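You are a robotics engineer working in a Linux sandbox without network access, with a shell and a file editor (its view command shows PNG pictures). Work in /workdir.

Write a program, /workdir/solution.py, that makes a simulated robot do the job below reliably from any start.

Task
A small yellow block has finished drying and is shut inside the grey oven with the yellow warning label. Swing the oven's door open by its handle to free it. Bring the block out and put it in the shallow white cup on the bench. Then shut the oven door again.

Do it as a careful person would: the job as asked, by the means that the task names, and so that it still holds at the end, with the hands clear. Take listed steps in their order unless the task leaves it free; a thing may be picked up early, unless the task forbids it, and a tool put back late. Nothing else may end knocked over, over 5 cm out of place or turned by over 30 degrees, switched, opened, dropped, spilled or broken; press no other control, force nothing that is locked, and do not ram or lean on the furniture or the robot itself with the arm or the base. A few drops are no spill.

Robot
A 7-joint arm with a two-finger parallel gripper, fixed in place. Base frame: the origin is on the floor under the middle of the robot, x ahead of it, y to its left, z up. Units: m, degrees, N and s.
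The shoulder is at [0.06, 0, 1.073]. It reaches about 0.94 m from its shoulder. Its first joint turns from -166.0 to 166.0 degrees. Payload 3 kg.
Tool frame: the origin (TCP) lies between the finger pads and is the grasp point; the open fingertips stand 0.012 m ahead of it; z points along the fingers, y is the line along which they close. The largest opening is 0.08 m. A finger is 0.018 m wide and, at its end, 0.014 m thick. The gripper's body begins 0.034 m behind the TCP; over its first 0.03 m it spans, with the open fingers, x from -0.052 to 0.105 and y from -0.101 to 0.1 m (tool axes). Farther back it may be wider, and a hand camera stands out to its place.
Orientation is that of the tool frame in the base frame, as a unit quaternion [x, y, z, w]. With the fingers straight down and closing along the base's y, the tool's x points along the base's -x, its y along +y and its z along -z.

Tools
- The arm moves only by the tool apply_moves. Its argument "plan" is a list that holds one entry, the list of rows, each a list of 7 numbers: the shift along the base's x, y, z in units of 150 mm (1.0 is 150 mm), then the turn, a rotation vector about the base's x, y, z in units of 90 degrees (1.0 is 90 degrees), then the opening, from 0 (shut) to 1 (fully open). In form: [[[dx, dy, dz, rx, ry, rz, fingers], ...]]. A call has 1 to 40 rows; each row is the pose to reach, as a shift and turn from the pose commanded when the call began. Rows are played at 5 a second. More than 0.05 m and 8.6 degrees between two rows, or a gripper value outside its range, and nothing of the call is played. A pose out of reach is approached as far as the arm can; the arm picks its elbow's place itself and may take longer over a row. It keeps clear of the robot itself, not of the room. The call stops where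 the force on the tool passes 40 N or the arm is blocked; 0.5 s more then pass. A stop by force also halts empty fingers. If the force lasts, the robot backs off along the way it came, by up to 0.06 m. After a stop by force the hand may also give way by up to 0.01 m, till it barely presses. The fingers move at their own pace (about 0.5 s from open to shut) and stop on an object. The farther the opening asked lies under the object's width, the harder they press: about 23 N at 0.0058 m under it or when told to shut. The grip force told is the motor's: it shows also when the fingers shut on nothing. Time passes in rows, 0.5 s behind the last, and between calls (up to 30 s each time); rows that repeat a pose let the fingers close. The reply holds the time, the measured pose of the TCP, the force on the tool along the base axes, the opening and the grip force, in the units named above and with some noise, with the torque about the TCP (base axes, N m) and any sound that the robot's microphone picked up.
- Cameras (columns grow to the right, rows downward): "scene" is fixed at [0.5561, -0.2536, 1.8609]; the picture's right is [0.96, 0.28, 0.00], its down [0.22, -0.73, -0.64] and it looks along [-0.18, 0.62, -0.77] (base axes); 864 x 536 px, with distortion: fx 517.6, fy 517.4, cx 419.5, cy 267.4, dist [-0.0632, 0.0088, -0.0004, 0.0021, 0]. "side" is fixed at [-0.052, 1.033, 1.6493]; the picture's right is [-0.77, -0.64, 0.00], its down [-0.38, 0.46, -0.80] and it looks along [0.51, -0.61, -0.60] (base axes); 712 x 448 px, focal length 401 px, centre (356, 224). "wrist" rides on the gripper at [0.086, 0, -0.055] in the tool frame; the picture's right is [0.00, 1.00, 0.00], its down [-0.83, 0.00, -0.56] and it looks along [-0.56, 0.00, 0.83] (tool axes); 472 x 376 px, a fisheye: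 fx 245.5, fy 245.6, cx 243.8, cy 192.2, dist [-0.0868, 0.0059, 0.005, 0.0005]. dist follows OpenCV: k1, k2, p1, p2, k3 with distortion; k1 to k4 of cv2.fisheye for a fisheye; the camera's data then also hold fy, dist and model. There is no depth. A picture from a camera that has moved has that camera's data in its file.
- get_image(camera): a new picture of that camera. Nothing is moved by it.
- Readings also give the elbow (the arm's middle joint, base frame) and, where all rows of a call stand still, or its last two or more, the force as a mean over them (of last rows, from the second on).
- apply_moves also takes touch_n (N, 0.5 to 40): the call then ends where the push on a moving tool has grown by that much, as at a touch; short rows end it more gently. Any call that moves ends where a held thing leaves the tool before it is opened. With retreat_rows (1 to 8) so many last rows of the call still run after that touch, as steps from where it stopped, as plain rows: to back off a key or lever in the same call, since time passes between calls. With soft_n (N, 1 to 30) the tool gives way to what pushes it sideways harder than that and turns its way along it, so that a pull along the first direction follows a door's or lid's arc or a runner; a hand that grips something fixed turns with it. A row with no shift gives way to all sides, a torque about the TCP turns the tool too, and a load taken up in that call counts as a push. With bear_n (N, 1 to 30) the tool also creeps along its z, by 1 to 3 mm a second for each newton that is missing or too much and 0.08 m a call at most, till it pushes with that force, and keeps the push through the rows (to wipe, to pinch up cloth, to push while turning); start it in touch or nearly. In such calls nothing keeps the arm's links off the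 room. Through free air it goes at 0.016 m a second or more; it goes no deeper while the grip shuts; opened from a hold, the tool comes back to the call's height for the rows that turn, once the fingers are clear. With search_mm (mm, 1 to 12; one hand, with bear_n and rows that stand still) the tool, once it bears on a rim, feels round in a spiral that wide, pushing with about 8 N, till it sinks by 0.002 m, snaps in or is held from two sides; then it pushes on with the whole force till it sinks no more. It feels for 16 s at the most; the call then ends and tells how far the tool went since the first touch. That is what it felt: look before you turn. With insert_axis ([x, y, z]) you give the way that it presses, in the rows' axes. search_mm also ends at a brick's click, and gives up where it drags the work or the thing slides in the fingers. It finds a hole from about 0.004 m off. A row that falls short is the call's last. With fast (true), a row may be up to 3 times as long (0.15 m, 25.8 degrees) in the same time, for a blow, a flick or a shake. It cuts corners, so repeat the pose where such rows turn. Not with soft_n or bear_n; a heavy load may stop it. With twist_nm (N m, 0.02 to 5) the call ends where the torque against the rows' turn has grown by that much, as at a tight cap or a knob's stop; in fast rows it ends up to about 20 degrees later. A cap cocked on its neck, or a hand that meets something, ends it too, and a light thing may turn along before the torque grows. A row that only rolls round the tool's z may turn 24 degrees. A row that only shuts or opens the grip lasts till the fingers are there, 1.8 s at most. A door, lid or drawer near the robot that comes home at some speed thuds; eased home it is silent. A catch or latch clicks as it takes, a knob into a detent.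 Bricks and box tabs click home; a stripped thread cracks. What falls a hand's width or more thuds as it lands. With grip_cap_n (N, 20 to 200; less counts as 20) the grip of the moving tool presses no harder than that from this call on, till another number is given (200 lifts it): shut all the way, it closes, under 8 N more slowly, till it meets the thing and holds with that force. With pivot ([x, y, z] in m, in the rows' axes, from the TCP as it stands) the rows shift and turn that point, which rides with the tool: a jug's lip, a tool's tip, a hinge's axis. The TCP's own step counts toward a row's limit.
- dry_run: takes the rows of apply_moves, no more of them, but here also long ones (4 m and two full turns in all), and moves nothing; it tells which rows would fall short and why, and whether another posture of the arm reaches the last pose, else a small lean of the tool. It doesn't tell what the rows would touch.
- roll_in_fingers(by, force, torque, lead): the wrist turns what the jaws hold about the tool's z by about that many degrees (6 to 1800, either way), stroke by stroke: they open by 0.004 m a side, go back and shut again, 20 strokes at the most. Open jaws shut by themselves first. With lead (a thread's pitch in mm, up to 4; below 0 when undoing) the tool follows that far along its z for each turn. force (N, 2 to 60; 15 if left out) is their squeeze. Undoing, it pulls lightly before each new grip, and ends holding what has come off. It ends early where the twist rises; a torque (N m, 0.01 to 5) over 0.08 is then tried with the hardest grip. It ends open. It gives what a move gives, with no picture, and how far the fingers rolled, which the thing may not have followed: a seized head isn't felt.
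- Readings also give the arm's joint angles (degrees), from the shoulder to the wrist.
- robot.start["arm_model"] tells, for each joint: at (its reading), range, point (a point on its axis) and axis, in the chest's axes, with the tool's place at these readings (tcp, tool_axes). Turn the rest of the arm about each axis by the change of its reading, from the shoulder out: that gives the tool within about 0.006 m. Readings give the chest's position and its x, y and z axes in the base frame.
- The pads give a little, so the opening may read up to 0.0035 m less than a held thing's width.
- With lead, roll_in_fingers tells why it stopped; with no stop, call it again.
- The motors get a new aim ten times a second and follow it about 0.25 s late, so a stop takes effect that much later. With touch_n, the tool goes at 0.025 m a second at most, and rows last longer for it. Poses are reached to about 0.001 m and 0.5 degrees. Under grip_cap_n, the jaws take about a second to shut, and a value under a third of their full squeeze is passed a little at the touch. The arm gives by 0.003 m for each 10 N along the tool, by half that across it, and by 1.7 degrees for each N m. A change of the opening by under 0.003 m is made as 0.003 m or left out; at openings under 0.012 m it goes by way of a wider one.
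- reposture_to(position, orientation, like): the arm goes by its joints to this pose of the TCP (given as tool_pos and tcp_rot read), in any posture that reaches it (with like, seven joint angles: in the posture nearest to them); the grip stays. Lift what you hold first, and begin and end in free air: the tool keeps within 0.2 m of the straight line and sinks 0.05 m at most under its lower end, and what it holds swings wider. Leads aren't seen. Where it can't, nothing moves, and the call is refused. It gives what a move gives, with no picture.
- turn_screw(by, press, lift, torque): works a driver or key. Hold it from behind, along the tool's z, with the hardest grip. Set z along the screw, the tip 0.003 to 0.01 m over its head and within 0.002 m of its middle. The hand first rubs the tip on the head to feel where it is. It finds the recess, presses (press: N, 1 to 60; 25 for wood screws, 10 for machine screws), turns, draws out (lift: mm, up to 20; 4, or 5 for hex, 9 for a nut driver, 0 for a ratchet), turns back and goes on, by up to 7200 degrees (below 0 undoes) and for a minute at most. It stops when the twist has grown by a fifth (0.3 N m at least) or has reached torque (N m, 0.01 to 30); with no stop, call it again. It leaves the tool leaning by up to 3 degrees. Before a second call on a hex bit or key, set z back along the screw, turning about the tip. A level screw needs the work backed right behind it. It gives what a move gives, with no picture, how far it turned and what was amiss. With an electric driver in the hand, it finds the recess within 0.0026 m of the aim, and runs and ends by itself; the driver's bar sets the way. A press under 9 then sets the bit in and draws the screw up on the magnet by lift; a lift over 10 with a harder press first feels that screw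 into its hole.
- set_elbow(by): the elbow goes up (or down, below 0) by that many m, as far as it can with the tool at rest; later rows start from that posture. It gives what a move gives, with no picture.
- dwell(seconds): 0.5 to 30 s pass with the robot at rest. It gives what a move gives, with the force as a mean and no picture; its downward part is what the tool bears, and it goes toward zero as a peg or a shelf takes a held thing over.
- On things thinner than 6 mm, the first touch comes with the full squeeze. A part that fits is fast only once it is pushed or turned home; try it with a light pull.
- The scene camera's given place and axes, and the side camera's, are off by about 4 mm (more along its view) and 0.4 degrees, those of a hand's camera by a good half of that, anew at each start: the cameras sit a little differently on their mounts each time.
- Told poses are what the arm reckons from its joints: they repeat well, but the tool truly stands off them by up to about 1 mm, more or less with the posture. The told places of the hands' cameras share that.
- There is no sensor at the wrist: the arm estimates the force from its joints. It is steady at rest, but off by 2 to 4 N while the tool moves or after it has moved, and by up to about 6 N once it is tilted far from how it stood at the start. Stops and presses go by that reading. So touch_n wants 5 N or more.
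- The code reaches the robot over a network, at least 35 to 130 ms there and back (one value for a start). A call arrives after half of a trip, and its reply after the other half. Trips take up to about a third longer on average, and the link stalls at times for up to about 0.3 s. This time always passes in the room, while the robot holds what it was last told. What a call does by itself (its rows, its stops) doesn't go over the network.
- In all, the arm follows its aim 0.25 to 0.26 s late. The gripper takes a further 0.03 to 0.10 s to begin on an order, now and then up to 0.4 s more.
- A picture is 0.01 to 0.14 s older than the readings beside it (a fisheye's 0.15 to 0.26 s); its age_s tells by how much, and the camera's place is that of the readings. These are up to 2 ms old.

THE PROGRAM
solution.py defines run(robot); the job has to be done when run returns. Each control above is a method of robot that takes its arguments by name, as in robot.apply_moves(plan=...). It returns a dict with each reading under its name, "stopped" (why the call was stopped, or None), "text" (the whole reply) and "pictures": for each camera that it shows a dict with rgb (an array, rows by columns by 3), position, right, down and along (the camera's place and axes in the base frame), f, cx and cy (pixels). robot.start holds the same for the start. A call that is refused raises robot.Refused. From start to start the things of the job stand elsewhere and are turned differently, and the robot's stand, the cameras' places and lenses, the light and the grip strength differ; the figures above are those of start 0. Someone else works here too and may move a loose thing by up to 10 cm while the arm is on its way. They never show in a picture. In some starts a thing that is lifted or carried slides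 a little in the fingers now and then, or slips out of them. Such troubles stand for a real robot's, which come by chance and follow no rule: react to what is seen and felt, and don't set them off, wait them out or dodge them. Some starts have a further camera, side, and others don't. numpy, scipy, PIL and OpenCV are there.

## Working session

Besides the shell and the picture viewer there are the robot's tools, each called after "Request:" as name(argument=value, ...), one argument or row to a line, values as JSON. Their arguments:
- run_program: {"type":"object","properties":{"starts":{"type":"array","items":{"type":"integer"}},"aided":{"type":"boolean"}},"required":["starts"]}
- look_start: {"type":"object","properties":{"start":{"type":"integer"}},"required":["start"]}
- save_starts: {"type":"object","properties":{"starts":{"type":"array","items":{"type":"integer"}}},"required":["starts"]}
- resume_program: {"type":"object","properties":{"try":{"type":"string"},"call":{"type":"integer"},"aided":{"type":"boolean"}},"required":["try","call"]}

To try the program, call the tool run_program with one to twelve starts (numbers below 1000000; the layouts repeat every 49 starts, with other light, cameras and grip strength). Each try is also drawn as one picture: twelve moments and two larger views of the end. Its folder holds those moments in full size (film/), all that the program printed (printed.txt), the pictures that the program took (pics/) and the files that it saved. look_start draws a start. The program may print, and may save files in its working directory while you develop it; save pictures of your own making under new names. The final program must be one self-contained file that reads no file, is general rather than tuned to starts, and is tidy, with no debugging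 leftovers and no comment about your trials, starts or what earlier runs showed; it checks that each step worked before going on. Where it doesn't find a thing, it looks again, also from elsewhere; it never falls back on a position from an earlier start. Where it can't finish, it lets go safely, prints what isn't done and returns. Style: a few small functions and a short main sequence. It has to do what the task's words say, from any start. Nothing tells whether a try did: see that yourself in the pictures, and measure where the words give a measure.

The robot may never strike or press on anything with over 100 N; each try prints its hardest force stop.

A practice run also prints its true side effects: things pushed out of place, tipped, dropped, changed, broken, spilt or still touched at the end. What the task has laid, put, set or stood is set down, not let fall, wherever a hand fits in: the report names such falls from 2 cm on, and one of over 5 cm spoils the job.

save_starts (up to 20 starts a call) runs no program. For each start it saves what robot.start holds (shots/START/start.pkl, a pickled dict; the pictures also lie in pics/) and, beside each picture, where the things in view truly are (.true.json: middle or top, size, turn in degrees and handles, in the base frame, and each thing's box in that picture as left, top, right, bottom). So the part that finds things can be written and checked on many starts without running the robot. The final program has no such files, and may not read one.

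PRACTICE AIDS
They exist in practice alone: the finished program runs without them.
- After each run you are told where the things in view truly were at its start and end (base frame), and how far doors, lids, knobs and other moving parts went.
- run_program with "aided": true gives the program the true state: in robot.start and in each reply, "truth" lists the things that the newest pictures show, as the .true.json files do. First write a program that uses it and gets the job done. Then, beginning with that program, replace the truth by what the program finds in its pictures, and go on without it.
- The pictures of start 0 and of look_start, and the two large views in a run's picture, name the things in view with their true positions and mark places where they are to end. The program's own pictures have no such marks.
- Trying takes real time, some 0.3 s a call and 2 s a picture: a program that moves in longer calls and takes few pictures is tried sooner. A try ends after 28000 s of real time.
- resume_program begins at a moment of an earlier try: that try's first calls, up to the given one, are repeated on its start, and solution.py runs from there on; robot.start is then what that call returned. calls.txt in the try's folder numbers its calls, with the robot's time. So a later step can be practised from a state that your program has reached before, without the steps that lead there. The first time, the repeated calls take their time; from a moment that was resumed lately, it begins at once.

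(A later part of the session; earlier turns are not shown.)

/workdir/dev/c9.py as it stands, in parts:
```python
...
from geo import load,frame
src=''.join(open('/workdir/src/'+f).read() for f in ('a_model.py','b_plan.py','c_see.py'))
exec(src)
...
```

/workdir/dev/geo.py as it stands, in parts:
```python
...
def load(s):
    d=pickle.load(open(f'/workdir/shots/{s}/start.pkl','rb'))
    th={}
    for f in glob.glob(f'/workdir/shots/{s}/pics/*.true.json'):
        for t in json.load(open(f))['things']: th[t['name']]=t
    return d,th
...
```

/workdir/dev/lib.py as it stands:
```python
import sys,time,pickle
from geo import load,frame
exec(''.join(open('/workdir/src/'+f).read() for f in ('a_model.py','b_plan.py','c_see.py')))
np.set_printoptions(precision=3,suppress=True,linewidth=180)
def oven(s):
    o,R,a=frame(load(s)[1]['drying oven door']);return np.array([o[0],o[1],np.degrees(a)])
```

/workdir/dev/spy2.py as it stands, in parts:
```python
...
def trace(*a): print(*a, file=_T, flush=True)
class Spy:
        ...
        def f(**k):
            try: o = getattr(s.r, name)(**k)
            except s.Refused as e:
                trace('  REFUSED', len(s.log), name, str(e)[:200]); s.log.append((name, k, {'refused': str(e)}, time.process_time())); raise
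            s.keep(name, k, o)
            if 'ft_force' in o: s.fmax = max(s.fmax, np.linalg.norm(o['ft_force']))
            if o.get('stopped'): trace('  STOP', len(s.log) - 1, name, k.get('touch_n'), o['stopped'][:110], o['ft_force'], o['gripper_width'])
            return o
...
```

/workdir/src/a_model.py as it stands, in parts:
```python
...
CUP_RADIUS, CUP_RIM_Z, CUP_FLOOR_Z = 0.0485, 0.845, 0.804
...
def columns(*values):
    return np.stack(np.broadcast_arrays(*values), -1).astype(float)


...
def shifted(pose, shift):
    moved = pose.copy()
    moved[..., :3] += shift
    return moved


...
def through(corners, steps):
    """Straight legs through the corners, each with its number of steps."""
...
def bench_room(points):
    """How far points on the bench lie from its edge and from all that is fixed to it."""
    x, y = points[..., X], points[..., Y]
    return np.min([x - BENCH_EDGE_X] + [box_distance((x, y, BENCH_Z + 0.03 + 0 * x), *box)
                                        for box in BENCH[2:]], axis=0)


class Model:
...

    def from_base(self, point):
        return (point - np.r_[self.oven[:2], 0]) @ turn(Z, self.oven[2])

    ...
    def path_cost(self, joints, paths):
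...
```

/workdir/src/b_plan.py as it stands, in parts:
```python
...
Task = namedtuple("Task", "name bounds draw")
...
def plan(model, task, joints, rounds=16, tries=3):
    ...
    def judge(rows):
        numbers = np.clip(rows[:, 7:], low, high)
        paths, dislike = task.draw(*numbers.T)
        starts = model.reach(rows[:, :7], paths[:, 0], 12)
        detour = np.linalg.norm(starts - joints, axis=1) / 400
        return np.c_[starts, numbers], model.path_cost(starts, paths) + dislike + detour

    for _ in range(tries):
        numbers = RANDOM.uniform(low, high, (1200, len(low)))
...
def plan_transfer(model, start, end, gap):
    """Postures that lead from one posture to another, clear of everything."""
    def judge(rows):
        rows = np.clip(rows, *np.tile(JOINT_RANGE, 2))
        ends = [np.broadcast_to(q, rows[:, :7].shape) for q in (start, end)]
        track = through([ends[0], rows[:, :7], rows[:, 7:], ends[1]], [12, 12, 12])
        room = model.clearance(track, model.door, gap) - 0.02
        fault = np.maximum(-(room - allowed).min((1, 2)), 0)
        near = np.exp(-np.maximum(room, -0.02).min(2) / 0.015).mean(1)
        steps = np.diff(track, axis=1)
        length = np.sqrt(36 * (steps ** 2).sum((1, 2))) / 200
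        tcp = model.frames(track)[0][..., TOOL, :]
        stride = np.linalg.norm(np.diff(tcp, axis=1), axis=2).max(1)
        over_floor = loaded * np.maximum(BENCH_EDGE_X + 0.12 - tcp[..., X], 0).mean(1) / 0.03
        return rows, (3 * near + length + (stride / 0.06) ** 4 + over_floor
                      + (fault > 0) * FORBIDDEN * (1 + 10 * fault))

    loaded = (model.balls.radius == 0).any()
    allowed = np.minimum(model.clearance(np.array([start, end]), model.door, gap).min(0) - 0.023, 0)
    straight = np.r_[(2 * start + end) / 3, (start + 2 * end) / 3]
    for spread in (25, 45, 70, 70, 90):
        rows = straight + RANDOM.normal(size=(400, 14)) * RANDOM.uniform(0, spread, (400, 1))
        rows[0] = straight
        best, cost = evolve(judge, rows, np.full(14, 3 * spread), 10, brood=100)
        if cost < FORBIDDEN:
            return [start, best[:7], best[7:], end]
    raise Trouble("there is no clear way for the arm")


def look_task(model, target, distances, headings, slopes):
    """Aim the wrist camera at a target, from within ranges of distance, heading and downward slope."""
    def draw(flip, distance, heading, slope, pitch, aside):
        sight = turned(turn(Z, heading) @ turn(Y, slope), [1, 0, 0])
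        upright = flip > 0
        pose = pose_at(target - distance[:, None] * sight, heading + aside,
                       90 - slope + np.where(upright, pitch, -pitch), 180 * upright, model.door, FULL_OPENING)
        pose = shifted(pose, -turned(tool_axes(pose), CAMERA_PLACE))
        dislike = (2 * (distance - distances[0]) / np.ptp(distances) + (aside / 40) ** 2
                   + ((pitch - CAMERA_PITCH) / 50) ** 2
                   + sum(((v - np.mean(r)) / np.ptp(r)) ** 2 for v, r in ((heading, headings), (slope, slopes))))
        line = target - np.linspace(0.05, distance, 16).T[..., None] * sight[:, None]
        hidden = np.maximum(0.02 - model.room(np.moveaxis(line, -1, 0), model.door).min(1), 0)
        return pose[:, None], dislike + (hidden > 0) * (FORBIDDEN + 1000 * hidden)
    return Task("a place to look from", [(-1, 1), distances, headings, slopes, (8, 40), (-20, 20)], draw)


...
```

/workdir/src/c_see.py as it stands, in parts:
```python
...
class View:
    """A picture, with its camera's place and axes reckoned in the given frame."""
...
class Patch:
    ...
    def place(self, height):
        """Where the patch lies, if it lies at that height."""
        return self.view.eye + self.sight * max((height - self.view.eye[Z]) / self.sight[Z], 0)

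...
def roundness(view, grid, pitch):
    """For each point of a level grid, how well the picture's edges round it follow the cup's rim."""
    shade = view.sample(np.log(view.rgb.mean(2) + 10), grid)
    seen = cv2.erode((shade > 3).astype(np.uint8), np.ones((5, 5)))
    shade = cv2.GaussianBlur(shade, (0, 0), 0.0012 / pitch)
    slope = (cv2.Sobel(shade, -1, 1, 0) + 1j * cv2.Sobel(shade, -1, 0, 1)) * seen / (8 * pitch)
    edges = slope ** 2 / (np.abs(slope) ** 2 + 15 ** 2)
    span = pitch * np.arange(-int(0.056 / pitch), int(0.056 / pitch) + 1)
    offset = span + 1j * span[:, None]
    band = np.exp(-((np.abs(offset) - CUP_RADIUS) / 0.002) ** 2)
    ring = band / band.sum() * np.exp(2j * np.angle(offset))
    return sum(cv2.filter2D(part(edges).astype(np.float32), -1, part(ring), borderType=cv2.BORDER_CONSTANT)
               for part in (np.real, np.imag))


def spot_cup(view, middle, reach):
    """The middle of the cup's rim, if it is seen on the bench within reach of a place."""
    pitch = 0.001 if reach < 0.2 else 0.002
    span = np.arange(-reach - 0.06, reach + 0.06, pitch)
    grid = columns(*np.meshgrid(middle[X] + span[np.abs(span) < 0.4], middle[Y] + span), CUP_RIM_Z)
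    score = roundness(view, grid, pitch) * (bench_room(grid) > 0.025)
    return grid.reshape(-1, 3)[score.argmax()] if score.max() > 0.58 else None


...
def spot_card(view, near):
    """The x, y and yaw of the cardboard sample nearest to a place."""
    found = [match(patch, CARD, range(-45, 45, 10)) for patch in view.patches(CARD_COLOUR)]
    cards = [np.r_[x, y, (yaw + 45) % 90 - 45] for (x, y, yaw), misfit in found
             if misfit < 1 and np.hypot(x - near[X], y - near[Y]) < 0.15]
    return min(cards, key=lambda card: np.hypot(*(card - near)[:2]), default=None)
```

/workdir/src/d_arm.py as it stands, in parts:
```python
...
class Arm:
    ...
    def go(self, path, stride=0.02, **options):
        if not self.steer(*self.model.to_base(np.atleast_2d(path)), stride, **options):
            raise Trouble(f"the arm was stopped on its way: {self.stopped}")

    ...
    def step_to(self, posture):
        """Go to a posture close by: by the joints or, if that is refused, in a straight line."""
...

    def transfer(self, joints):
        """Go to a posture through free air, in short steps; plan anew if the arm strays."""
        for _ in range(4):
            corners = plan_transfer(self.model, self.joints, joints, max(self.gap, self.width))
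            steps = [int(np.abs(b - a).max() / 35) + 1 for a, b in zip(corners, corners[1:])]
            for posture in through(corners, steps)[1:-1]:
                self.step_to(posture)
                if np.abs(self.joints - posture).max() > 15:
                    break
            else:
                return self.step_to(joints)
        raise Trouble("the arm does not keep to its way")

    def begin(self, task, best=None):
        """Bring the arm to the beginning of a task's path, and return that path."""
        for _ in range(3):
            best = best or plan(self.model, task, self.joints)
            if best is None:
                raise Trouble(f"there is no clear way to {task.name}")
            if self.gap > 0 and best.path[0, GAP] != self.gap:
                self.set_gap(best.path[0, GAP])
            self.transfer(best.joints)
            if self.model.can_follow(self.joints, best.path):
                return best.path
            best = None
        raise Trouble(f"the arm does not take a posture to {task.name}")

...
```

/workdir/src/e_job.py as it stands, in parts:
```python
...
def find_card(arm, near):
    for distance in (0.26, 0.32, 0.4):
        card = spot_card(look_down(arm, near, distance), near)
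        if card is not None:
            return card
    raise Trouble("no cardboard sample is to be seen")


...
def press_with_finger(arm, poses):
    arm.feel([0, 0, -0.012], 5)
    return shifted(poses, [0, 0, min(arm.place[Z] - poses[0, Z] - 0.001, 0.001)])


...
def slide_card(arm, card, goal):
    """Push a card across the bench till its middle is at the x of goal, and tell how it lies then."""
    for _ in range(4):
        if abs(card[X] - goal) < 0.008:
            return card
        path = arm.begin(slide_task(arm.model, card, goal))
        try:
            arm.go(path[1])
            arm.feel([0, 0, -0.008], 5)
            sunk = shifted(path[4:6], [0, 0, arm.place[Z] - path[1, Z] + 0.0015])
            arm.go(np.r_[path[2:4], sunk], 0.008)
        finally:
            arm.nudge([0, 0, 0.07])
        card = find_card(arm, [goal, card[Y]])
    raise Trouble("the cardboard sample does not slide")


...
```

View /workdir/dev/t.png

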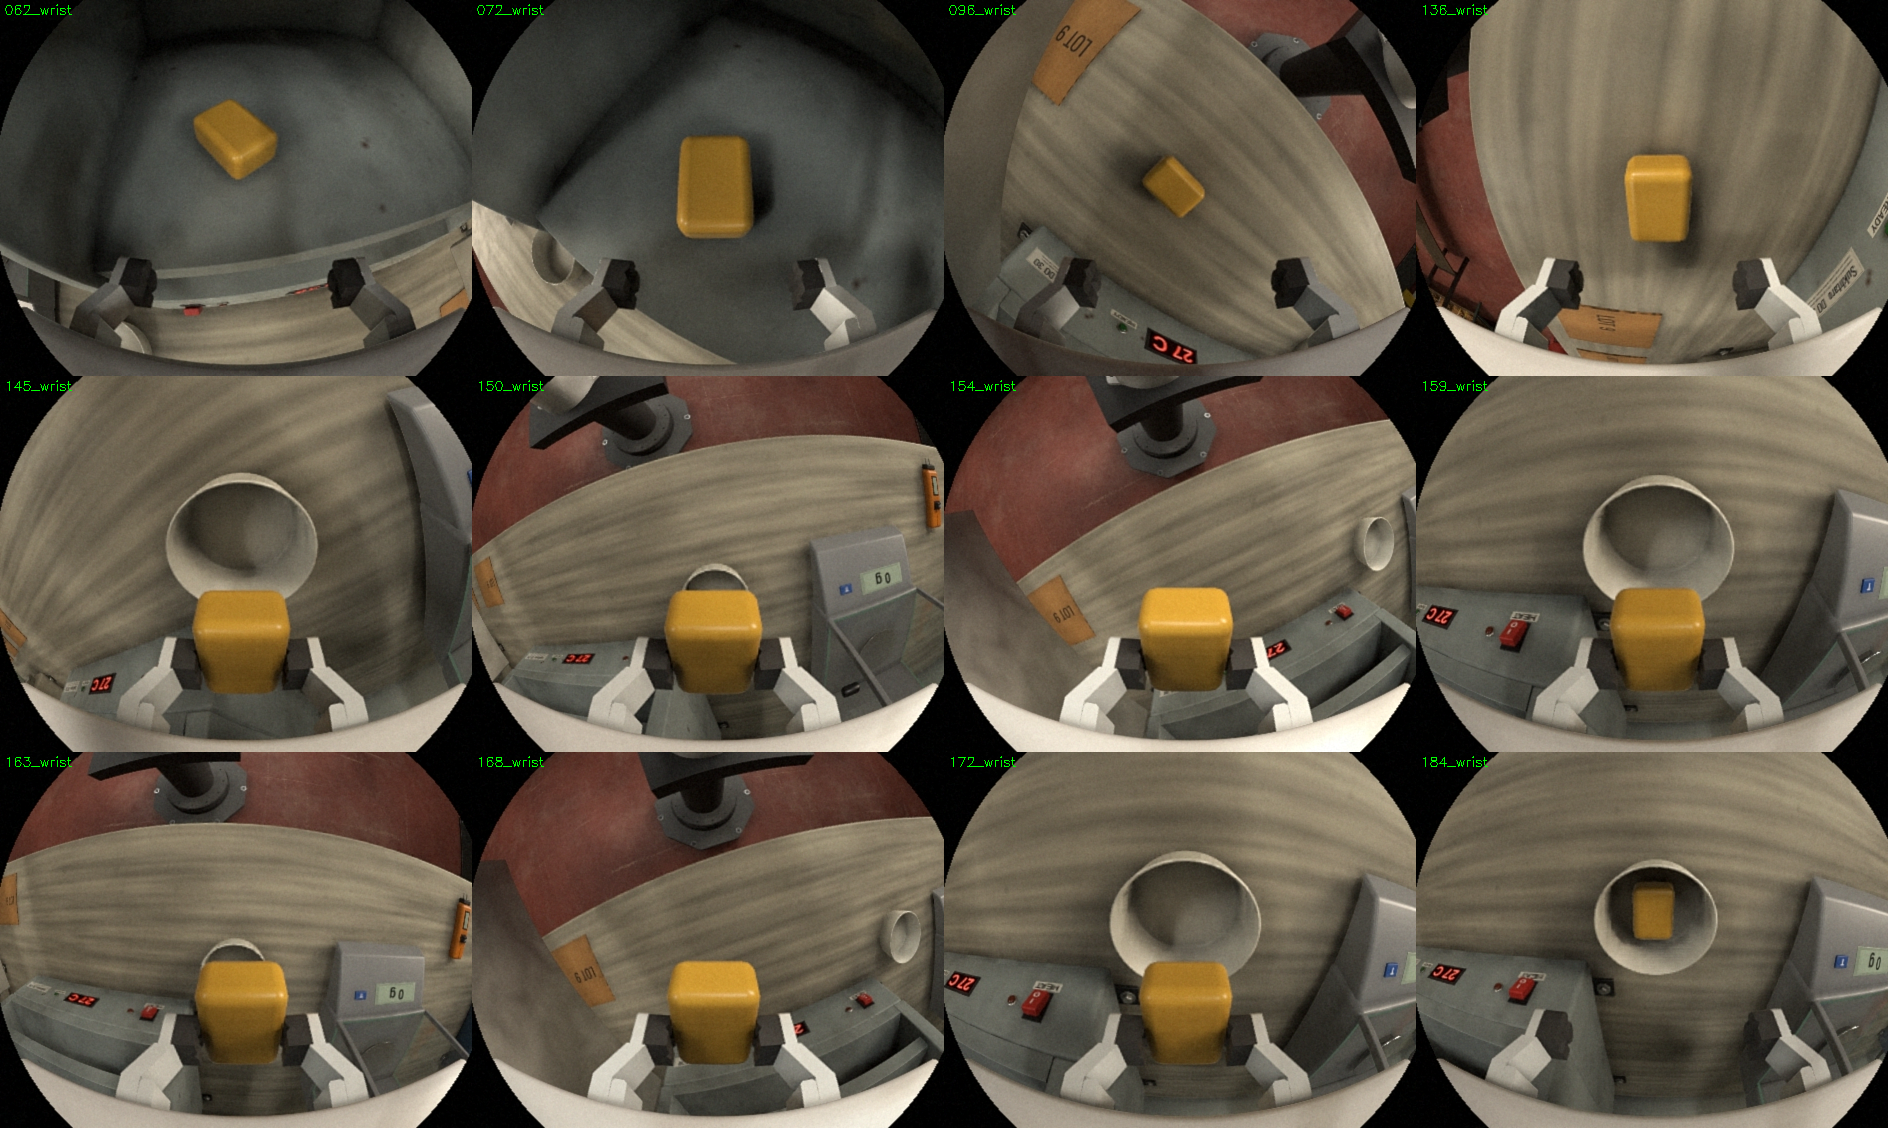

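```bash
cd /workdir/dev; cat >> lib.py <<'E'
import glob,re,json
def runviews(run):
    from ov import rd
    t=open(f'/workdir/runs/{run}/trace.txt').read()
    ov=np.array(re.search(r'find_oven \[(.*?)\]',t).group(1).split(),float)
    L=pickle.load(open(f'/workdir/runs/{run}/log.pkl','rb'))
    ids=[i for i,l in enumerate(L) if l[0]=='get_image']
    fs=[f for f in sorted(glob.glob(f'/workdir/runs/{run}/pics/*.png'),key=lambda f:int(f.split('/')[-1].split('_')[0])) if '/000_' not in f]
    return ov,{i:(f,(lambda f=f:View(rd(f),ov))) for i,f in zip(ids,fs)}
E
cat > c10.py <<'E'
from lib import *
ov,V=runviews('020_start8')
for pitch in (.001,.002):
 for blur in (.0012,.002,.003):
  exec(open('/workdir/src/c_see.py').read().replace('0.0012 / pitch','%g / pitch'%blur))
  out=[]
  for i in (12,117,125,129,141,151):
    v=V[i][1]();span=np.arange(-.19,.19,pitch);G=columns(*np.meshgrid(-.052+span,.491+span),CUP_RIM_Z)
    r=roundness(v,G,pitch)*(bench_room(G)>.025);near=np.hypot(G[...,0]+.052,G[...,1]-.491)<.025
    out.append('%.2f/%.2f %s'%(r.max(),(r*~near).max(),((G.reshape(-1,3)[r.argmax(),:2]-[-.052,.491])*1000).round()))
  print(pitch,blur,*out,sep=' | ')
E
python3 c10.py
```

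```text
0.001 | 0.0012 | 0.85/0.32 [ 0. -1.] | 0.53/0.38 [-2. -1.] | 0.74/0.33 [-2.  1.] | 0.54/0.28 [-2. -1.] | 0.58/0.28 [-2. -2.] | 0.84/0.42 [-1. -1.]
0.001 | 0.002 | 0.85/0.33 [ 0. -2.] | 0.58/0.39 [-2. -1.] | 0.76/0.34 [-2.  1.] | 0.58/0.28 [-1. -1.] | 0.61/0.27 [-1. -1.] | 0.85/0.42 [-1. -1.]
0.001 | 0.003 | 0.83/0.30 [ 1. -2.] | 0.58/0.38 [-2. -1.] | 0.74/0.32 [-1.  1.] | 0.57/0.28 [-1. -1.] | 0.60/0.27 [ 0. -2.] | 0.83/0.40 [ 0. -1.]
0.002 | 0.0012 | 0.85/0.31 [ 0. -2.] | 0.54/0.38 [-2. -2.] | 0.74/0.33 [-2.  2.] | 0.56/0.28 [-2. -2.] | 0.58/0.27 [-2. -2.] | 0.82/0.42 [0. 0.]
0.002 | 0.002 | 0.85/0.31 [ 0. -2.] | 0.58/0.38 [-2. -2.] | 0.74/0.34 [-2.  2.] | 0.57/0.28 [-2. -2.] | 0.60/0.28 [ 0. -2.] | 0.83/0.41 [ 0. -2.]
0.002 | 0.003 | 0.83/0.29 [ 0. -2.] | 0.57/0.37 [-2. -2.] | 0.73/0.31 [-2.  2.] | 0.57/0.26 [ 0. -2.] | 0.59/0.27 [ 0. -2.] | 0.81/0.39 [ 0. -2.]
```

```bash
cd /workdir; cat > dev/ed.py <<'E'
def edit(f,*pairs):
    f='/workdir/src/'+f;s=open(f).read()
    for a,b in pairs:
        assert a in s,(f,a)
        s=s.replace(a,b)
    open(f,'w').write(s)
def swap(f,start,end,new):
    f='/workdir/src/'+f;s=open(f).read();a=s.index(start);b=s.index(end,a+1) if end else len(s)
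    open(f,'w').write(s[:a]+new+s[b:])
E
cd dev; python3 - <<'E'
from ed import *
edit('c_see.py',('0.0012 / pitch','0.002 / pitch'),
('''    pitch = 0.001 if reach < 0.2 else 0.002
''','''    pitch, least = (0.001, 0.46) if reach < 0.2 else (0.002, 0.58)
'''),('score.max() > 0.58','score.max() > least'),
('key=lambda card: np.hypot(*(card - near)[:2])','key=lambda card: np.hypot(*(card[:2] - near[:2]))'))
edit('b_plan.py',('''        detour = np.linalg.norm(starts - joints, axis=1) / 400
        return np.c_[starts, numbers], model.path_cost(starts, paths) + dislike + detour
''','''        detour = np.linalg.norm(starts - joints, axis=1) / 400
        leaning_back = (np.minimum(starts[:, 1] + 35, 0) / 30) ** 2
        return np.c_[starts, numbers], model.path_cost(starts, paths) + dislike + detour + leaning_back
'''),
('''    return Task("a place to look from", [(-1, 1), distances, headings, slopes, (8, 40), (-20, 20)], draw)''',
'''    pitches = (8, 16) if model.loaded() else (8, 40)
    return Task("a place to look from", [(-1, 1), distances, headings, slopes, pitches, (-20, 20)], draw)'''),
('''    loaded = (model.balls.radius == 0).any()
''',''),('over_floor = loaded *','over_floor = model.loaded() *'))
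edit('a_model.py',('''    def from_base(''','''    def loaded(self):
        return (self.balls.radius == 0).any()

    def from_base('''))
swap('d_arm.py','    def transfer','    def begin','''    def transfer(self, joints):
        """Go to a posture through free air, in short steps; plan anew if the elbow strays."""
        for leeway in (15, 15, 20, np.inf):
            corners = plan_transfer(self.model, self.joints, joints, max(self.gap, self.width))
            steps = [int(np.abs(b - a).max() / 35) + 1 for a, b in zip(corners, corners[1:])]
            for posture in through(corners, steps)[1:-1]:
                self.step_to(posture)
                if np.abs(self.joints - posture).max() > leeway:
                    break
            else:
                break
        self.step_to(joints)

''')
edit('e_job.py',('''    return shifted(poses, [0, 0, min(arm.place[Z] - poses[0, Z] - 0.001, 0.001)])''',
'''    poses = shifted(poses, [0, 0, min(arm.place[Z] - poses[0, Z], 0.001) - 0.0025])
    arm.go(poses[0], bearing=True)
    return poses'''),
('card = find_card(arm, [goal, card[Y]])','card = find_card(arm, np.array([goal, card[Y]]))'))
E
cd ..; cat src/*.py dev/spy2.py > solution.py
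```

```text
(no output)
```

Request:
run_program(
  starts=[2,37,6],
)

```text
start 2: the program ran to its end; ended at 272 s after 126 calls; force stops 0; side effects: none; picture: runs/021_start2/film.png
truly, at the start (base frame, m): drying oven door middle [0.769, 0.202, 1.073], turned to 0.0 degrees (shut 0.0, open 110.0); glue cup top [0.675, 0.452, 0.804], turned -148.0 degrees
truly, at the end (base frame, m): drying oven door middle [0.769, 0.202, 1.073], turned to 0.0 degrees (shut 0.0, open 110.0); glue block middle [0.679, 0.452, 0.816], turned 98.0 degrees; glue cup top [0.678, 0.451, 0.804], turned -147.0 degrees; small made-up carton front flap middle [0.994, 0.24, 1.554], turned to 100.0 degrees (shut 0.0, open 150.0); small made-up carton middle [1.068, 0.24, 1.47], turned -90.0 degrees
truly, parts that move: drying oven door turns from 0 (shut) to 110 (open) degrees: 0 at the start, 0 to 104.9 on the way, 0 at the end; small made-up carton front flap turns from 0 (shut) to 150 (open) degrees: 100 at the start, 100 to 100 on the way, 100 at the end; drying oven power switch turns from -12 (shut) to 12 (open) degrees: -12 at the start, -12 to -12 on the way, -12 at the end; sample balance side door slides from 0 (shut) to 108 (open) mm: 0 at the start, 0 to 0 on the way, 0 at the end; sample balance tare button slides from 0 (shut) to 2 (open) mm: -0 at the start, -0 to -0 on the way, -0 at the end; sample clamp lever turns from 0 (shut) to 80 (open) degrees: 0 at the start, 0 to 0 on the way, 0 at the end; small made-up carton right flap turns from 0 (shut) to 150 (open) degrees: 100 at the start, 100 to 100 on the way, 100 at the end; drying oven wall switch turns from -12 (shut) to 12 (open) degrees: 12 at the start, 12 to 12 on the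 way, 12 at the end
The block lies in the cup and the oven is shut.

start 37: the program ran to its end; ended at 551 s after 273 calls; force stops 0; side effects: none; picture: runs/021_start37/film.png
truly, at the start (base frame, m): drying oven door middle [0.869, 0.102, 1.073], turned to 0.0 degrees (shut 0.0, open 110.0); glue cup top [0.663, 0.422, 0.804], turned 8.0 degrees
truly, at the end (base frame, m): drying oven door middle [0.869, 0.102, 1.073], turned to -0.0 degrees (shut 0.0, open 110.0); glue block middle [0.666, 0.423, 0.816], turned -34.0 degrees; glue cup top [0.665, 0.423, 0.804], turned 9.0 degrees; small made-up carton front flap middle [1.094, 0.14, 1.554], turned to 100.0 degrees (shut 0.0, open 150.0); small made-up carton middle [1.168, 0.14, 1.47], turned -90.0 degrees
truly, parts that move: drying oven door turns from 0 (shut) to 110 (open) degrees: 0 at the start, 0 to 105.1 on the way, -0 at the end; small made-up carton front flap turns from 0 (shut) to 150 (open) degrees: 100 at the start, 100 to 100 on the way, 100 at the end; drying oven power switch turns from -12 (shut) to 12 (open) degrees: -12 at the start, -12 to -12 on the way, -12 at the end; sample balance side door slides from 0 (shut) to 108 (open) mm: 0 at the start, 0 to 0 on the way, 0 at the end; sample balance tare button slides from 0 (shut) to 2 (open) mm: -0 at the start, -0 to -0 on the way, -0 at the end; sample clamp lever turns from 0 (shut) to 80 (open) degrees: 0 at the start, 0 to 0 on the way, 0 at the end; pump button slides from 0 (shut) to 3 (open) mm: -0 at the start, -0 to -0 on the way, -0 at the end; board strength tester power switch turns from -12 (shut) to 12 (open) degrees: -12 at the start, -12 to -12 on the way, -12 at the end
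Trouble with the block: the block lies out of reach
The block lies in the cup and the oven is shut.

start 6: the program ran to its end; ended at 459 s after 217 calls; force stops 0; side effects: none; picture: runs/021_start6/film.png
truly, at the start (base frame, m): drying oven door middle [0.33, 0.687, 1.073], turned to 0.0 degrees (shut 0.0, open 110.0); glue cup top [-0.004, 0.751, 0.804], turned 155.0 degrees
truly, at the end (base frame, m): drying oven door middle [0.33, 0.687, 1.073], turned to -0.0 degrees (shut 0.0, open 110.0); glue block middle [-0.029, 0.769, 0.816], turned 26.0 degrees; glue cup top [-0.029, 0.769, 0.804], turned 157.0 degrees; small made-up carton front flap middle [0.462, 0.873, 1.554], turned to 100.0 degrees (shut 0.0, open 150.0); small made-up carton middle [0.515, 0.925, 1.47], turned -45.0 degrees; drying oven power switch middle [0.228, 0.794, 0.864], turned to -12.0 degrees (shut -12.0, open 12.0)
truly, parts that move: drying oven door turns from 0 (shut) to 110 (open) degrees: 0 at the start, 0 to 104.9 on the way, -0 at the end; small made-up carton front flap turns from 0 (shut) to 150 (open) degrees: 100 at the start, 100 to 100 on the way, 100 at the end; drying oven power switch turns from -12 (shut) to 12 (open) degrees: -12 at the start, -12 to -12 on the way, -12 at the end; sample balance side door slides from 0 (shut) to 108 (open) mm: 0 at the start, 0 to 0 on the way, 0 at the end; sample balance tare button slides from 0 (shut) to 2 (open) mm: -0 at the start, -0 to -0 on the way, -0 at the end; sample clamp lever turns from 0 (shut) to 80 (open) degrees: 0 at the start, 0 to 0 on the way, 0 at the end
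Trouble with the block: the arm was stopped on its way: stopped in row 9: the held thing left the tool; the commanded pose is now the measured one
Trouble with the block: the arm was stopped on its way: the held thing left the tool; the commanded pose is now the measured one
The block lies in the cup and the oven is shut.
```

```bash
cd /workdir; for s in 2 37 6; do echo == $s; grep -v "a place to look from', (" runs/021_start$s/trace.txt | sed 's/np.float64//g; s/array//g; s/the force on the tool changed.*lies on the r[a-z]*//' | cut -c1-180; done
```

```text
== 2
4 spot_door ((-2.6), (([ 0.006, -0.   , -0.578]), (0.06760923049583899)), 'believed 0.0') 0.1s
8 spot_door ((-2.2), (([ 0.007,  0.001, -0.614]), (0.06605549478407255)), 'believed 0.0') 0.1s
8 find_oven [ 0.76  -0.013 -0.322] 4.3s
12 spot_cup [-0.086  0.46   0.845] 0.1s
12 plan ('swing the door', ((0.9), [105.0, 1.178, 35.963, 34.422, 35.898, 10.65, 3.128, 2.703], [46, 12, -16, 92, -13, 43, 28])) 3.9s
29 pull_handle ('Fmax 8', 0.0398) 5.9s
34 spot_door ((105.8), (([  0.003,   0.   , 105.052]), (0.05921322110507926)), 'believed 105.0') 0.2s
38 spot_block (([0.199, 0.205, 1.032]), 58, ([0.05 , 0.035, 0.025])) 0.1s
42 spot_block (([0.199, 0.206, 1.032]), 57, ([0.05 , 0.035, 0.025])) 0.1s
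42 plan ('draw the block forward', ((1.3), [-20.903, 72.303, 170.142, 0.078, 0.026, -0.029, 1.0], [76, 19, -63, 119, -105, 27, -53])) 3.0s
  STOP 48 apply_moves 5 stopped in row 7:  [1.7, 1.5, -0.2] 0.08
52 stroke ('Fmax 6', 0.08) 1.8s
57 spot_block (([0.065, 0.206, 1.032]), 57, ([0.05 , 0.035, 0.025])) 0.1s
57 plan ('take the block', ((4.1), [-0.976, 44.592, 0.005, 43.342, 0.004], [60, 28, -42, 93, -27, 44, 75])) 1.5s
64 spot_block (([0.061, 0.201, 1.032]), 104, ([0.05 , 0.035, 0.025])) 0.1s
68 take_block ('Fmax 4', 0.0495) 2.3s
68 plan ('set the block down', None) 2.4s
68 plan ('set the block down', ((2.1), [-0.123, 0.276, -34.23, -8.627], [73, 30, -47, 119, -26, 27, 89])) 1.3s
  STOP 73 apply_moves 6 stopped in row 14:  [0.5, 1.2, 1.8] 0.0495
75 put_block ('Fmax 3', 0.0585) 5.8s
80 spot_cup [-0.088  0.461  0.845] 0.1s
80 spot_block (([-0.123,  0.272,  0.812]), 56, ([0.05 , 0.035, 0.025])) 0.2s
80 plan ('take the block', ((0.4), [1.621, 0.0, 0.959, 90.0, 0.005], [36, 24, -13, 107, 7, 49, -36])) 1.7s
86 spot_block (([-0.121,  0.273,  0.812]), 56, ([0.05 , 0.035, 0.025])) 0.1s
90 take_block ('Fmax 3', 0.0343) 2.2s
90 plan ('set the block down', ((1.5), [-0.088, 0.461, -82.11, -1.029], [36, 48, -1, 68, 2, 64, -62])) 1.4s
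94 spot_cup [-0.084  0.463  0.845] 0.1s
  STOP 96 apply_moves 6 stopped in row 14:  [-0.6, -0.1, 2.6] 0.0343
98 put_block ('Fmax 4', 0.0437) 3.7s
103 spot_cup [-0.081  0.464  0.845] 0.1s
103 spot_block (([-0.094,  0.467,  0.822]), -12, ([0.05 , 0.025, 0.035])) 0.1s
103 plan ('swing the door', ((1.2), [1.5, 1.178, 35.713, 33.916, 36.928, 5.636, 3.126, 17.409], [50, -39, -65, 106, -2, 109, -115])) 4.6s
  STOP 119 apply_moves 8 stopped in row 7:  [-0.8, 4.3, 0.0] 0.0121
121 pull_handle ('Fmax 12', 0.0402) 6.8s
126 spot_door ((0.8), (([-0.002,  0.002,  0.042]), (0.06476599158650638)), 'believed 0.0') 0.1s
cpu 60 calls 127
== 37
4 spot_door ((-0.2), (([0.001, 0.001, 0.303]), (0.06580824828005169)), 'believed 0.0') 0.1s
8 spot_door ((0.2), (([0.001, 0.001, 0.064]), (0.0688524924676334)), 'believed 0.0') 0.1s
8 find_oven [ 0.862 -0.111  0.182] 4.3s
12 spot_cup [-0.194  0.534  0.845] 0.1s
12 plan ('swing the door', ((1.1), [105.0, 1.178, 44.095, 38.533, 41.194, 7.819, 7.704, -7.959], [58, 21, -43, 91, 8, 30, 9])) 3.9s
29 pull_handle ('Fmax 6', 0.0401) 5.9s
34 spot_door ((105.0), (([ -0.   ,   0.001, 105.254]), (0.09127807727987292)), 'believed 105.0') 0.1s
40 spot_block (([0.234, 0.245, 1.032]), 164, ([0.05 , 0.035, 0.025])) 0.1s
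49 spot_block (([0.234, 0.245, 1.032]), 165, ([0.05 , 0.035, 0.025])) 0.1s
49 plan ('draw the block forward', None) 3.3s
60 spot_card [-0.175 -0.317 -0.231] 0.1s
60 plan ('slide the card', ((3.7), [25.0, 0.417], [-84, 70, 66, 87, -63, 44, -9])) 1.5s
  STOP 69 apply_moves 5 stopped in row 5:  [-0.7, -3.1, 1.0] 0.0598
76 spot_card [-0.252 -0.322  1.109] 0.1s
76 slide_card ('Fmax 8', 0.0799) 6.1s
76 plan ('take the card', ((0.5), [0.687], [-99, 58, 39, 113, 110, 55, -88])) 0.8s
86 plan ('draw the block forward', ((3.1), [21.893, 73.078, 162.349, 0.004, -0.012, -0.005, 0.66], [29, 9, -23, 120, 142, 26, 16])) 2.1s
96 stroke ('Fmax 10', 0.0034) 4.6s
106 rake_with_card ('Fmax 9', 0.0306) 9.7s
111 spot_card [-0.247 -0.318  3.495] 0.1s
111 plan ('slide the card', ((2.2), [4.113, 1.046], [-83, 64, 66, 84, -61, 76, -9])) 1.5s
  STOP 120 apply_moves 5 stopped in row 5:  [-1.2, 0.8, -0.5] 0.0598
127 spot_card [-0.175 -0.322  0.092] 0.1s
127 slide_card ('Fmax 9', 0.0799) 6.3s
135 spot_block (([0.126, 0.245, 1.032]), 165, ([0.05 , 0.035, 0.025])) 0.1s
135 plan ('take the block', None) 2.2s
135 plan ('draw the block forward', ((0.6), [-16.799, 63.652, 179.941, 0.08, -0.041, -0.007, 1.0], [-30, 29, 43, 102, -112, 34, -72])) 2.7s
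  STOP 140 apply_moves 5 stopped in row 7:  [-0.7, -4.9, -2.1] 0.0799
144 stroke ('Fmax 7', 0.0799) 2.1s
148 spot_block (([0.12 , 0.244, 1.032]), 166, ([0.05 , 0.035, 0.025])) 0.1s
148 plan ('take the block', ((6.9), [2.424, 57.919, 0.678, 10.6, 0.002], [25, 38, -20, 83, -59, 15, -99])) 1.5s
155 spot_block (([0.12 , 0.244, 1.032]), 166, ([0.05 , 0.035, 0.025])) 0.1s
159 take_block ('Fmax 7', 0.0347) 2.2s
159 plan ('set the block down', ((6.4), [-0.194, 0.534, 24.833, -15.0], [32, 34, -3, 102, -66, 2, -109])) 1.2s
163 spot_cup None 0.1s
167 spot_cup [-0.196  0.534  0.845] 0.1s
167 plan ('set the block down', ((6.7), [-0.196, 0.534, 0.344, -15.0], [40, 33, -6, 101, -65, 22, -88])) 1.2s
171 spot_cup None 0.1s
175 spot_cup [-0.194  0.532  0.845] 0.1s
175 plan ('set the block down', ((6.7), [-0.194, 0.532, -11.83, -15.0], [43, 34, -6, 98, -60, 33, -82])) 1.3s
179 spot_cup None 0.1s
183 spot_cup [-0.194  0.534  0.845] 0.1s
183 plan ('set the block down', ((6.7), [-0.194, 0.534, -17.396, -15.0], [43, 35, -4, 95, -58, 39, -79])) 1.3s
187 spot_cup None 0.1s
191 spot_cup [-0.192  0.534  0.845] 0.1s
191 plan ('set the block down', ((1.0), [-0.124, 0.278, -56.723, -2.47], [36, 36, -15, 97, -60, 56, -59])) 1.3s
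  STOP 196 apply_moves 6 stopped in row 14:  [-2.4, -3.2, -0.9] 0.0347
198 put_block ('Fmax 7', 0.0435) 28.2s
203 spot_cup None 0.1s
203 spot_block (([-0.122,  0.277,  0.812]), 123, ([0.05 , 0.035, 0.025])) 0.1s
203 plan ('take the block', ((0.4), [2.091, 0.538, 1.115, 90.0, 0.005], [1, 35, 15, 90, -11, 56, -103])) 1.6s
209 spot_block (([-0.122,  0.279,  0.812]), 123, ([0.05 , 0.035, 0.025])) 0.1s
213 take_block ('Fmax 5', 0.0343) 2.1s
213 plan ('set the block down', ((1.4), [-0.192, 0.534, -35.252, -1.109], [20, 45, 20, 75, -15, 63, -103])) 1.3s
217 spot_cup [-0.195  0.534  0.845] 0.1s
  STOP 219 apply_moves 6 stopped in row 14:  [-0.4, 0.8, 0.6] 0.0343
221 put_block ('Fmax 2', 0.0435) 3.3s
226 spot_cup [-0.193  0.536  0.845] 0.1s
226 spot_block (([-0.136, -0.057,  0.812]), 27, ([0.05 , 0.035, 0.025])) 0.1s
226 plan ('take the block', None) 2.6s
230 spot_cup None 0.1s
230 spot_block None 0.0s
234 spot_block None 0.0s
238 spot_block None 0.1s
242 spot_block (([-0.205,  0.538,  0.817]), 178, ([0.05 , 0.035, 0.025])) 0.1s
246 spot_cup [-0.194  0.535  0.845] 0.1s
246 spot_block (([-0.204,  0.54 ,  0.817]), 167, ([0.05 , 0.035, 0.025])) 0.1s
246 plan ('swing the door', ((1.1), [1.5, 1.178, 48.628, 48.372, 52.046, -9.231, -4.656, 8.42], [-70, 24, 32, 72, 25, 121, -126])) 3.6s
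  STOP 266 apply_moves 8 stopped in row 7:  [-4.3, -3.7, -2.0] 0.0119
268 pull_handle ('Fmax 8', 0.0398) 7.4s
273 spot_door ((0.4), (([-0.   ,  0.001,  0.097]), (0.0726533689219952)), 'believed 0.0') 0.1s
cpu 135 calls 274
== 6
8 spot_door ((-0.6), (([ 0.004, -0.004,  0.209]), (0.07283702964474703)), 'believed 0.0') 0.1s
12 spot_door ((-2.4), (([ 0.004, -0.005, -0.261]), (0.08960436189331099)), 'believed 0.0') 0.1s
12 find_oven [ 0.474  0.531 44.804] 5.8s
16 spot_cup [-0.184  0.496  0.845] 0.1s
16 plan ('swing the door', ((1.1), [105.0, 1.178, 39.794, 31.854, 37.382, 14.587, 5.777, 5.82], [96, 15, -12, 89, -20, 41, 36])) 3.8s
36 pull_handle ('Fmax 5', 0.0402) 5.9s
42 spot_door ((105.4), (([  0.   ,  -0.001, 105.056]), (0.08433025910254628)), 'believed 105.0') 0.1s
47 spot_block (([0.131, 0.318, 1.032]), 92, ([0.05 , 0.035, 0.025])) 0.1s
51 spot_block (([0.129, 0.318, 1.032]), 91, ([0.05 , 0.035, 0.025])) 0.1s
51 plan ('take the block', None) 2.9s
51 plan ('draw the block forward', ((0.6), [-4.732, 62.759, 179.958, 0.08, -0.015, -0.052, 1.0], [98, 15, -30, 114, -99, 21, -59])) 3.1s
  STOP 56 apply_moves 5 stopped in row 7:  [-0.7, -1.6, 1.8] 0.08
60 stroke ('Fmax 5', 0.08) 2.2s
64 spot_block (([0.125, 0.307, 1.032]), 91, ([0.05 , 0.035, 0.025])) 0.1s
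64 plan ('take the block', None) 2.8s
64 plan ('draw the block forward', ((0.5), [-7.301, 63.878, 179.981, 0.079, 0.002, -0.043, 1.0], [96, 14, -26, 114, -98, 26, -59])) 2.8s
  STOP 70 apply_moves 5 stopped in row 7:  [1.2, -0.3, 2.2] 0.08
74 stroke ('Fmax 6', 0.08) 2.0s
79 spot_block (([0.12 , 0.298, 1.032]), 90, ([0.05 , 0.035, 0.025])) 0.1s
79 plan ('take the block', None) 2.9s
79 plan ('draw the block forward', ((0.5), [-6.812, 63.853, 179.994, 0.08, -0.001, -0.054, 1.0], [92, 14, -22, 115, -100, 26, -59])) 3.1s
  STOP 84 apply_moves 5 stopped in row 7:  [-0.5, 0.6, 1.9] 0.08
88 stroke ('Fmax 5', 0.08) 2.2s
92 spot_block (([0.113, 0.288, 1.032]), 89, ([0.05 , 0.035, 0.025])) 0.1s
92 plan ('take the block', ((6.2), [-0.939, 49.995, 1.312, 8.969, 0.005], [89, 27, -18, 97, -54, 20, -102])) 1.5s
97 spot_block (([0.116, 0.288, 1.032]), 89, ([0.05 , 0.035, 0.025])) 0.1s
101 take_block ('Fmax 3', 0.0495) 2.3s
101 plan ('set the block down', None) 2.6s
101 plan ('set the block down', ((1.0), [-0.126, 0.293, -18.497, -1.835], [100, 26, -17, 113, -69, 36, -63])) 1.3s
  STOP 106 apply_moves 6 stopped in row 14:  [-0.1, -0.6, 3.7] 0.0495
108 put_block ('Fmax 4', 0.0585) 6.3s
113 spot_cup [-0.184  0.492  0.845] 0.1s
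113 spot_block (([-0.128,  0.296,  0.812]), 72, ([0.05 , 0.035, 0.025])) 0.1s
113 plan ('take the block', ((0.4), [-2.5, 0.0, 0.869, 90.0, 0.005], [78, 28, 2, 100, -1, 51, -36])) 1.7s
119 spot_block (([-0.126,  0.294,  0.812]), 72, ([0.05 , 0.035, 0.025])) 0.1s
  STOP 123 apply_moves None stopped in row 9: the held thing left the tool; the commanded pose is now the measured one [0.5, -0.6, -0.8] 0.0
123 take_block TROUBLE the arm was stopped on its way: stopped in row 9: the held thing left the tool; the commanded pose is now the measured one
128 spot_block None 0.1s
132 spot_block None 0.1s
136 spot_block (([-0.093,  0.282,  0.812]), 69, ([0.05 , 0.035, 0.025])) 0.1s
140 spot_cup [-0.182  0.489  0.845] 0.1s
140 spot_block (([-0.094,  0.281,  0.812]), 68, ([0.05 , 0.035, 0.025])) 0.1s
140 plan ('take the block', ((0.6), [-0.003, 7.03, -0.428, 90.0, 0.005], [76, 29, 1, 101, 5, 45, -40])) 1.7s
146 spot_block (([-0.093,  0.281,  0.812]), 67, ([0.05 , 0.035, 0.025])) 0.1s
150 take_block ('Fmax 3', 0.0343) 2.3s
150 plan ('set the block down', ((1.5), [-0.182, 0.489, 86.301, -2.245], [89, 43, 6, 76, -2, 57, -36])) 1.4s
  STOP 151 reposture_to None the held thing left the tool; the commanded pose is now the measured one [-2.1, -1.7, -2.2] 0.0
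151 put_block TROUBLE the arm was stopped on its way: the held thing left the tool; the commanded pose is now the measured one
156 spot_block None 0.1s
160 spot_block None 0.1s
164 spot_block (([-0.162,  0.413,  0.812]), 171, ([0.05 , 0.035, 0.025])) 0.1s
168 spot_cup [-0.189  0.519  0.845] 0.1s
168 spot_block (([-0.164,  0.412,  0.812]), 171, ([0.05 , 0.035, 0.025])) 0.1s
168 plan ('take the block', ((0.8), [-0.233, 10.381, 1.327, 90.0, 0.004], [81, 41, 9, 79, 2, 67, 52])) 1.7s
174 spot_block (([-0.164,  0.412,  0.812]), 171, ([0.05 , 0.035, 0.025])) 0.1s
178 take_block ('Fmax 4', 0.0343) 2.3s
178 plan ('set the block down', ((1.5), [-0.189, 0.519, 161.647, -2.685], [90, 54, 9, 56, 0, 73, 69])) 1.4s
182 spot_cup [-0.191  0.522  0.845] 0.1s
186 put_block ('Fmax 6', 0.0437) 3.8s
191 spot_cup [-0.189  0.521  0.845] 0.1s
191 spot_block (([-0.199,  0.526,  0.822]), 157, ([0.05 , 0.025, 0.035])) 0.1s
191 plan ('swing the door', ((1.6), [1.5, 1.178, 36.164, 28.593, 36.645, 9.879, 7.611, 18.648], [88, -44, -51, 119, 2, 105, -109])) 4.3s
  STOP 210 apply_moves 8 stopped in row 8:  [-4.6, -1.1, 0.3] 0.0121
212 pull_handle ('Fmax 6', 0.0398) 6.7s
217 spot_door ((0.4), (([ 0.001, -0.002,  0.454]), (0.05914019028692493)), 'believed 0.0') 0.1s
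cpu 119 calls 218
```

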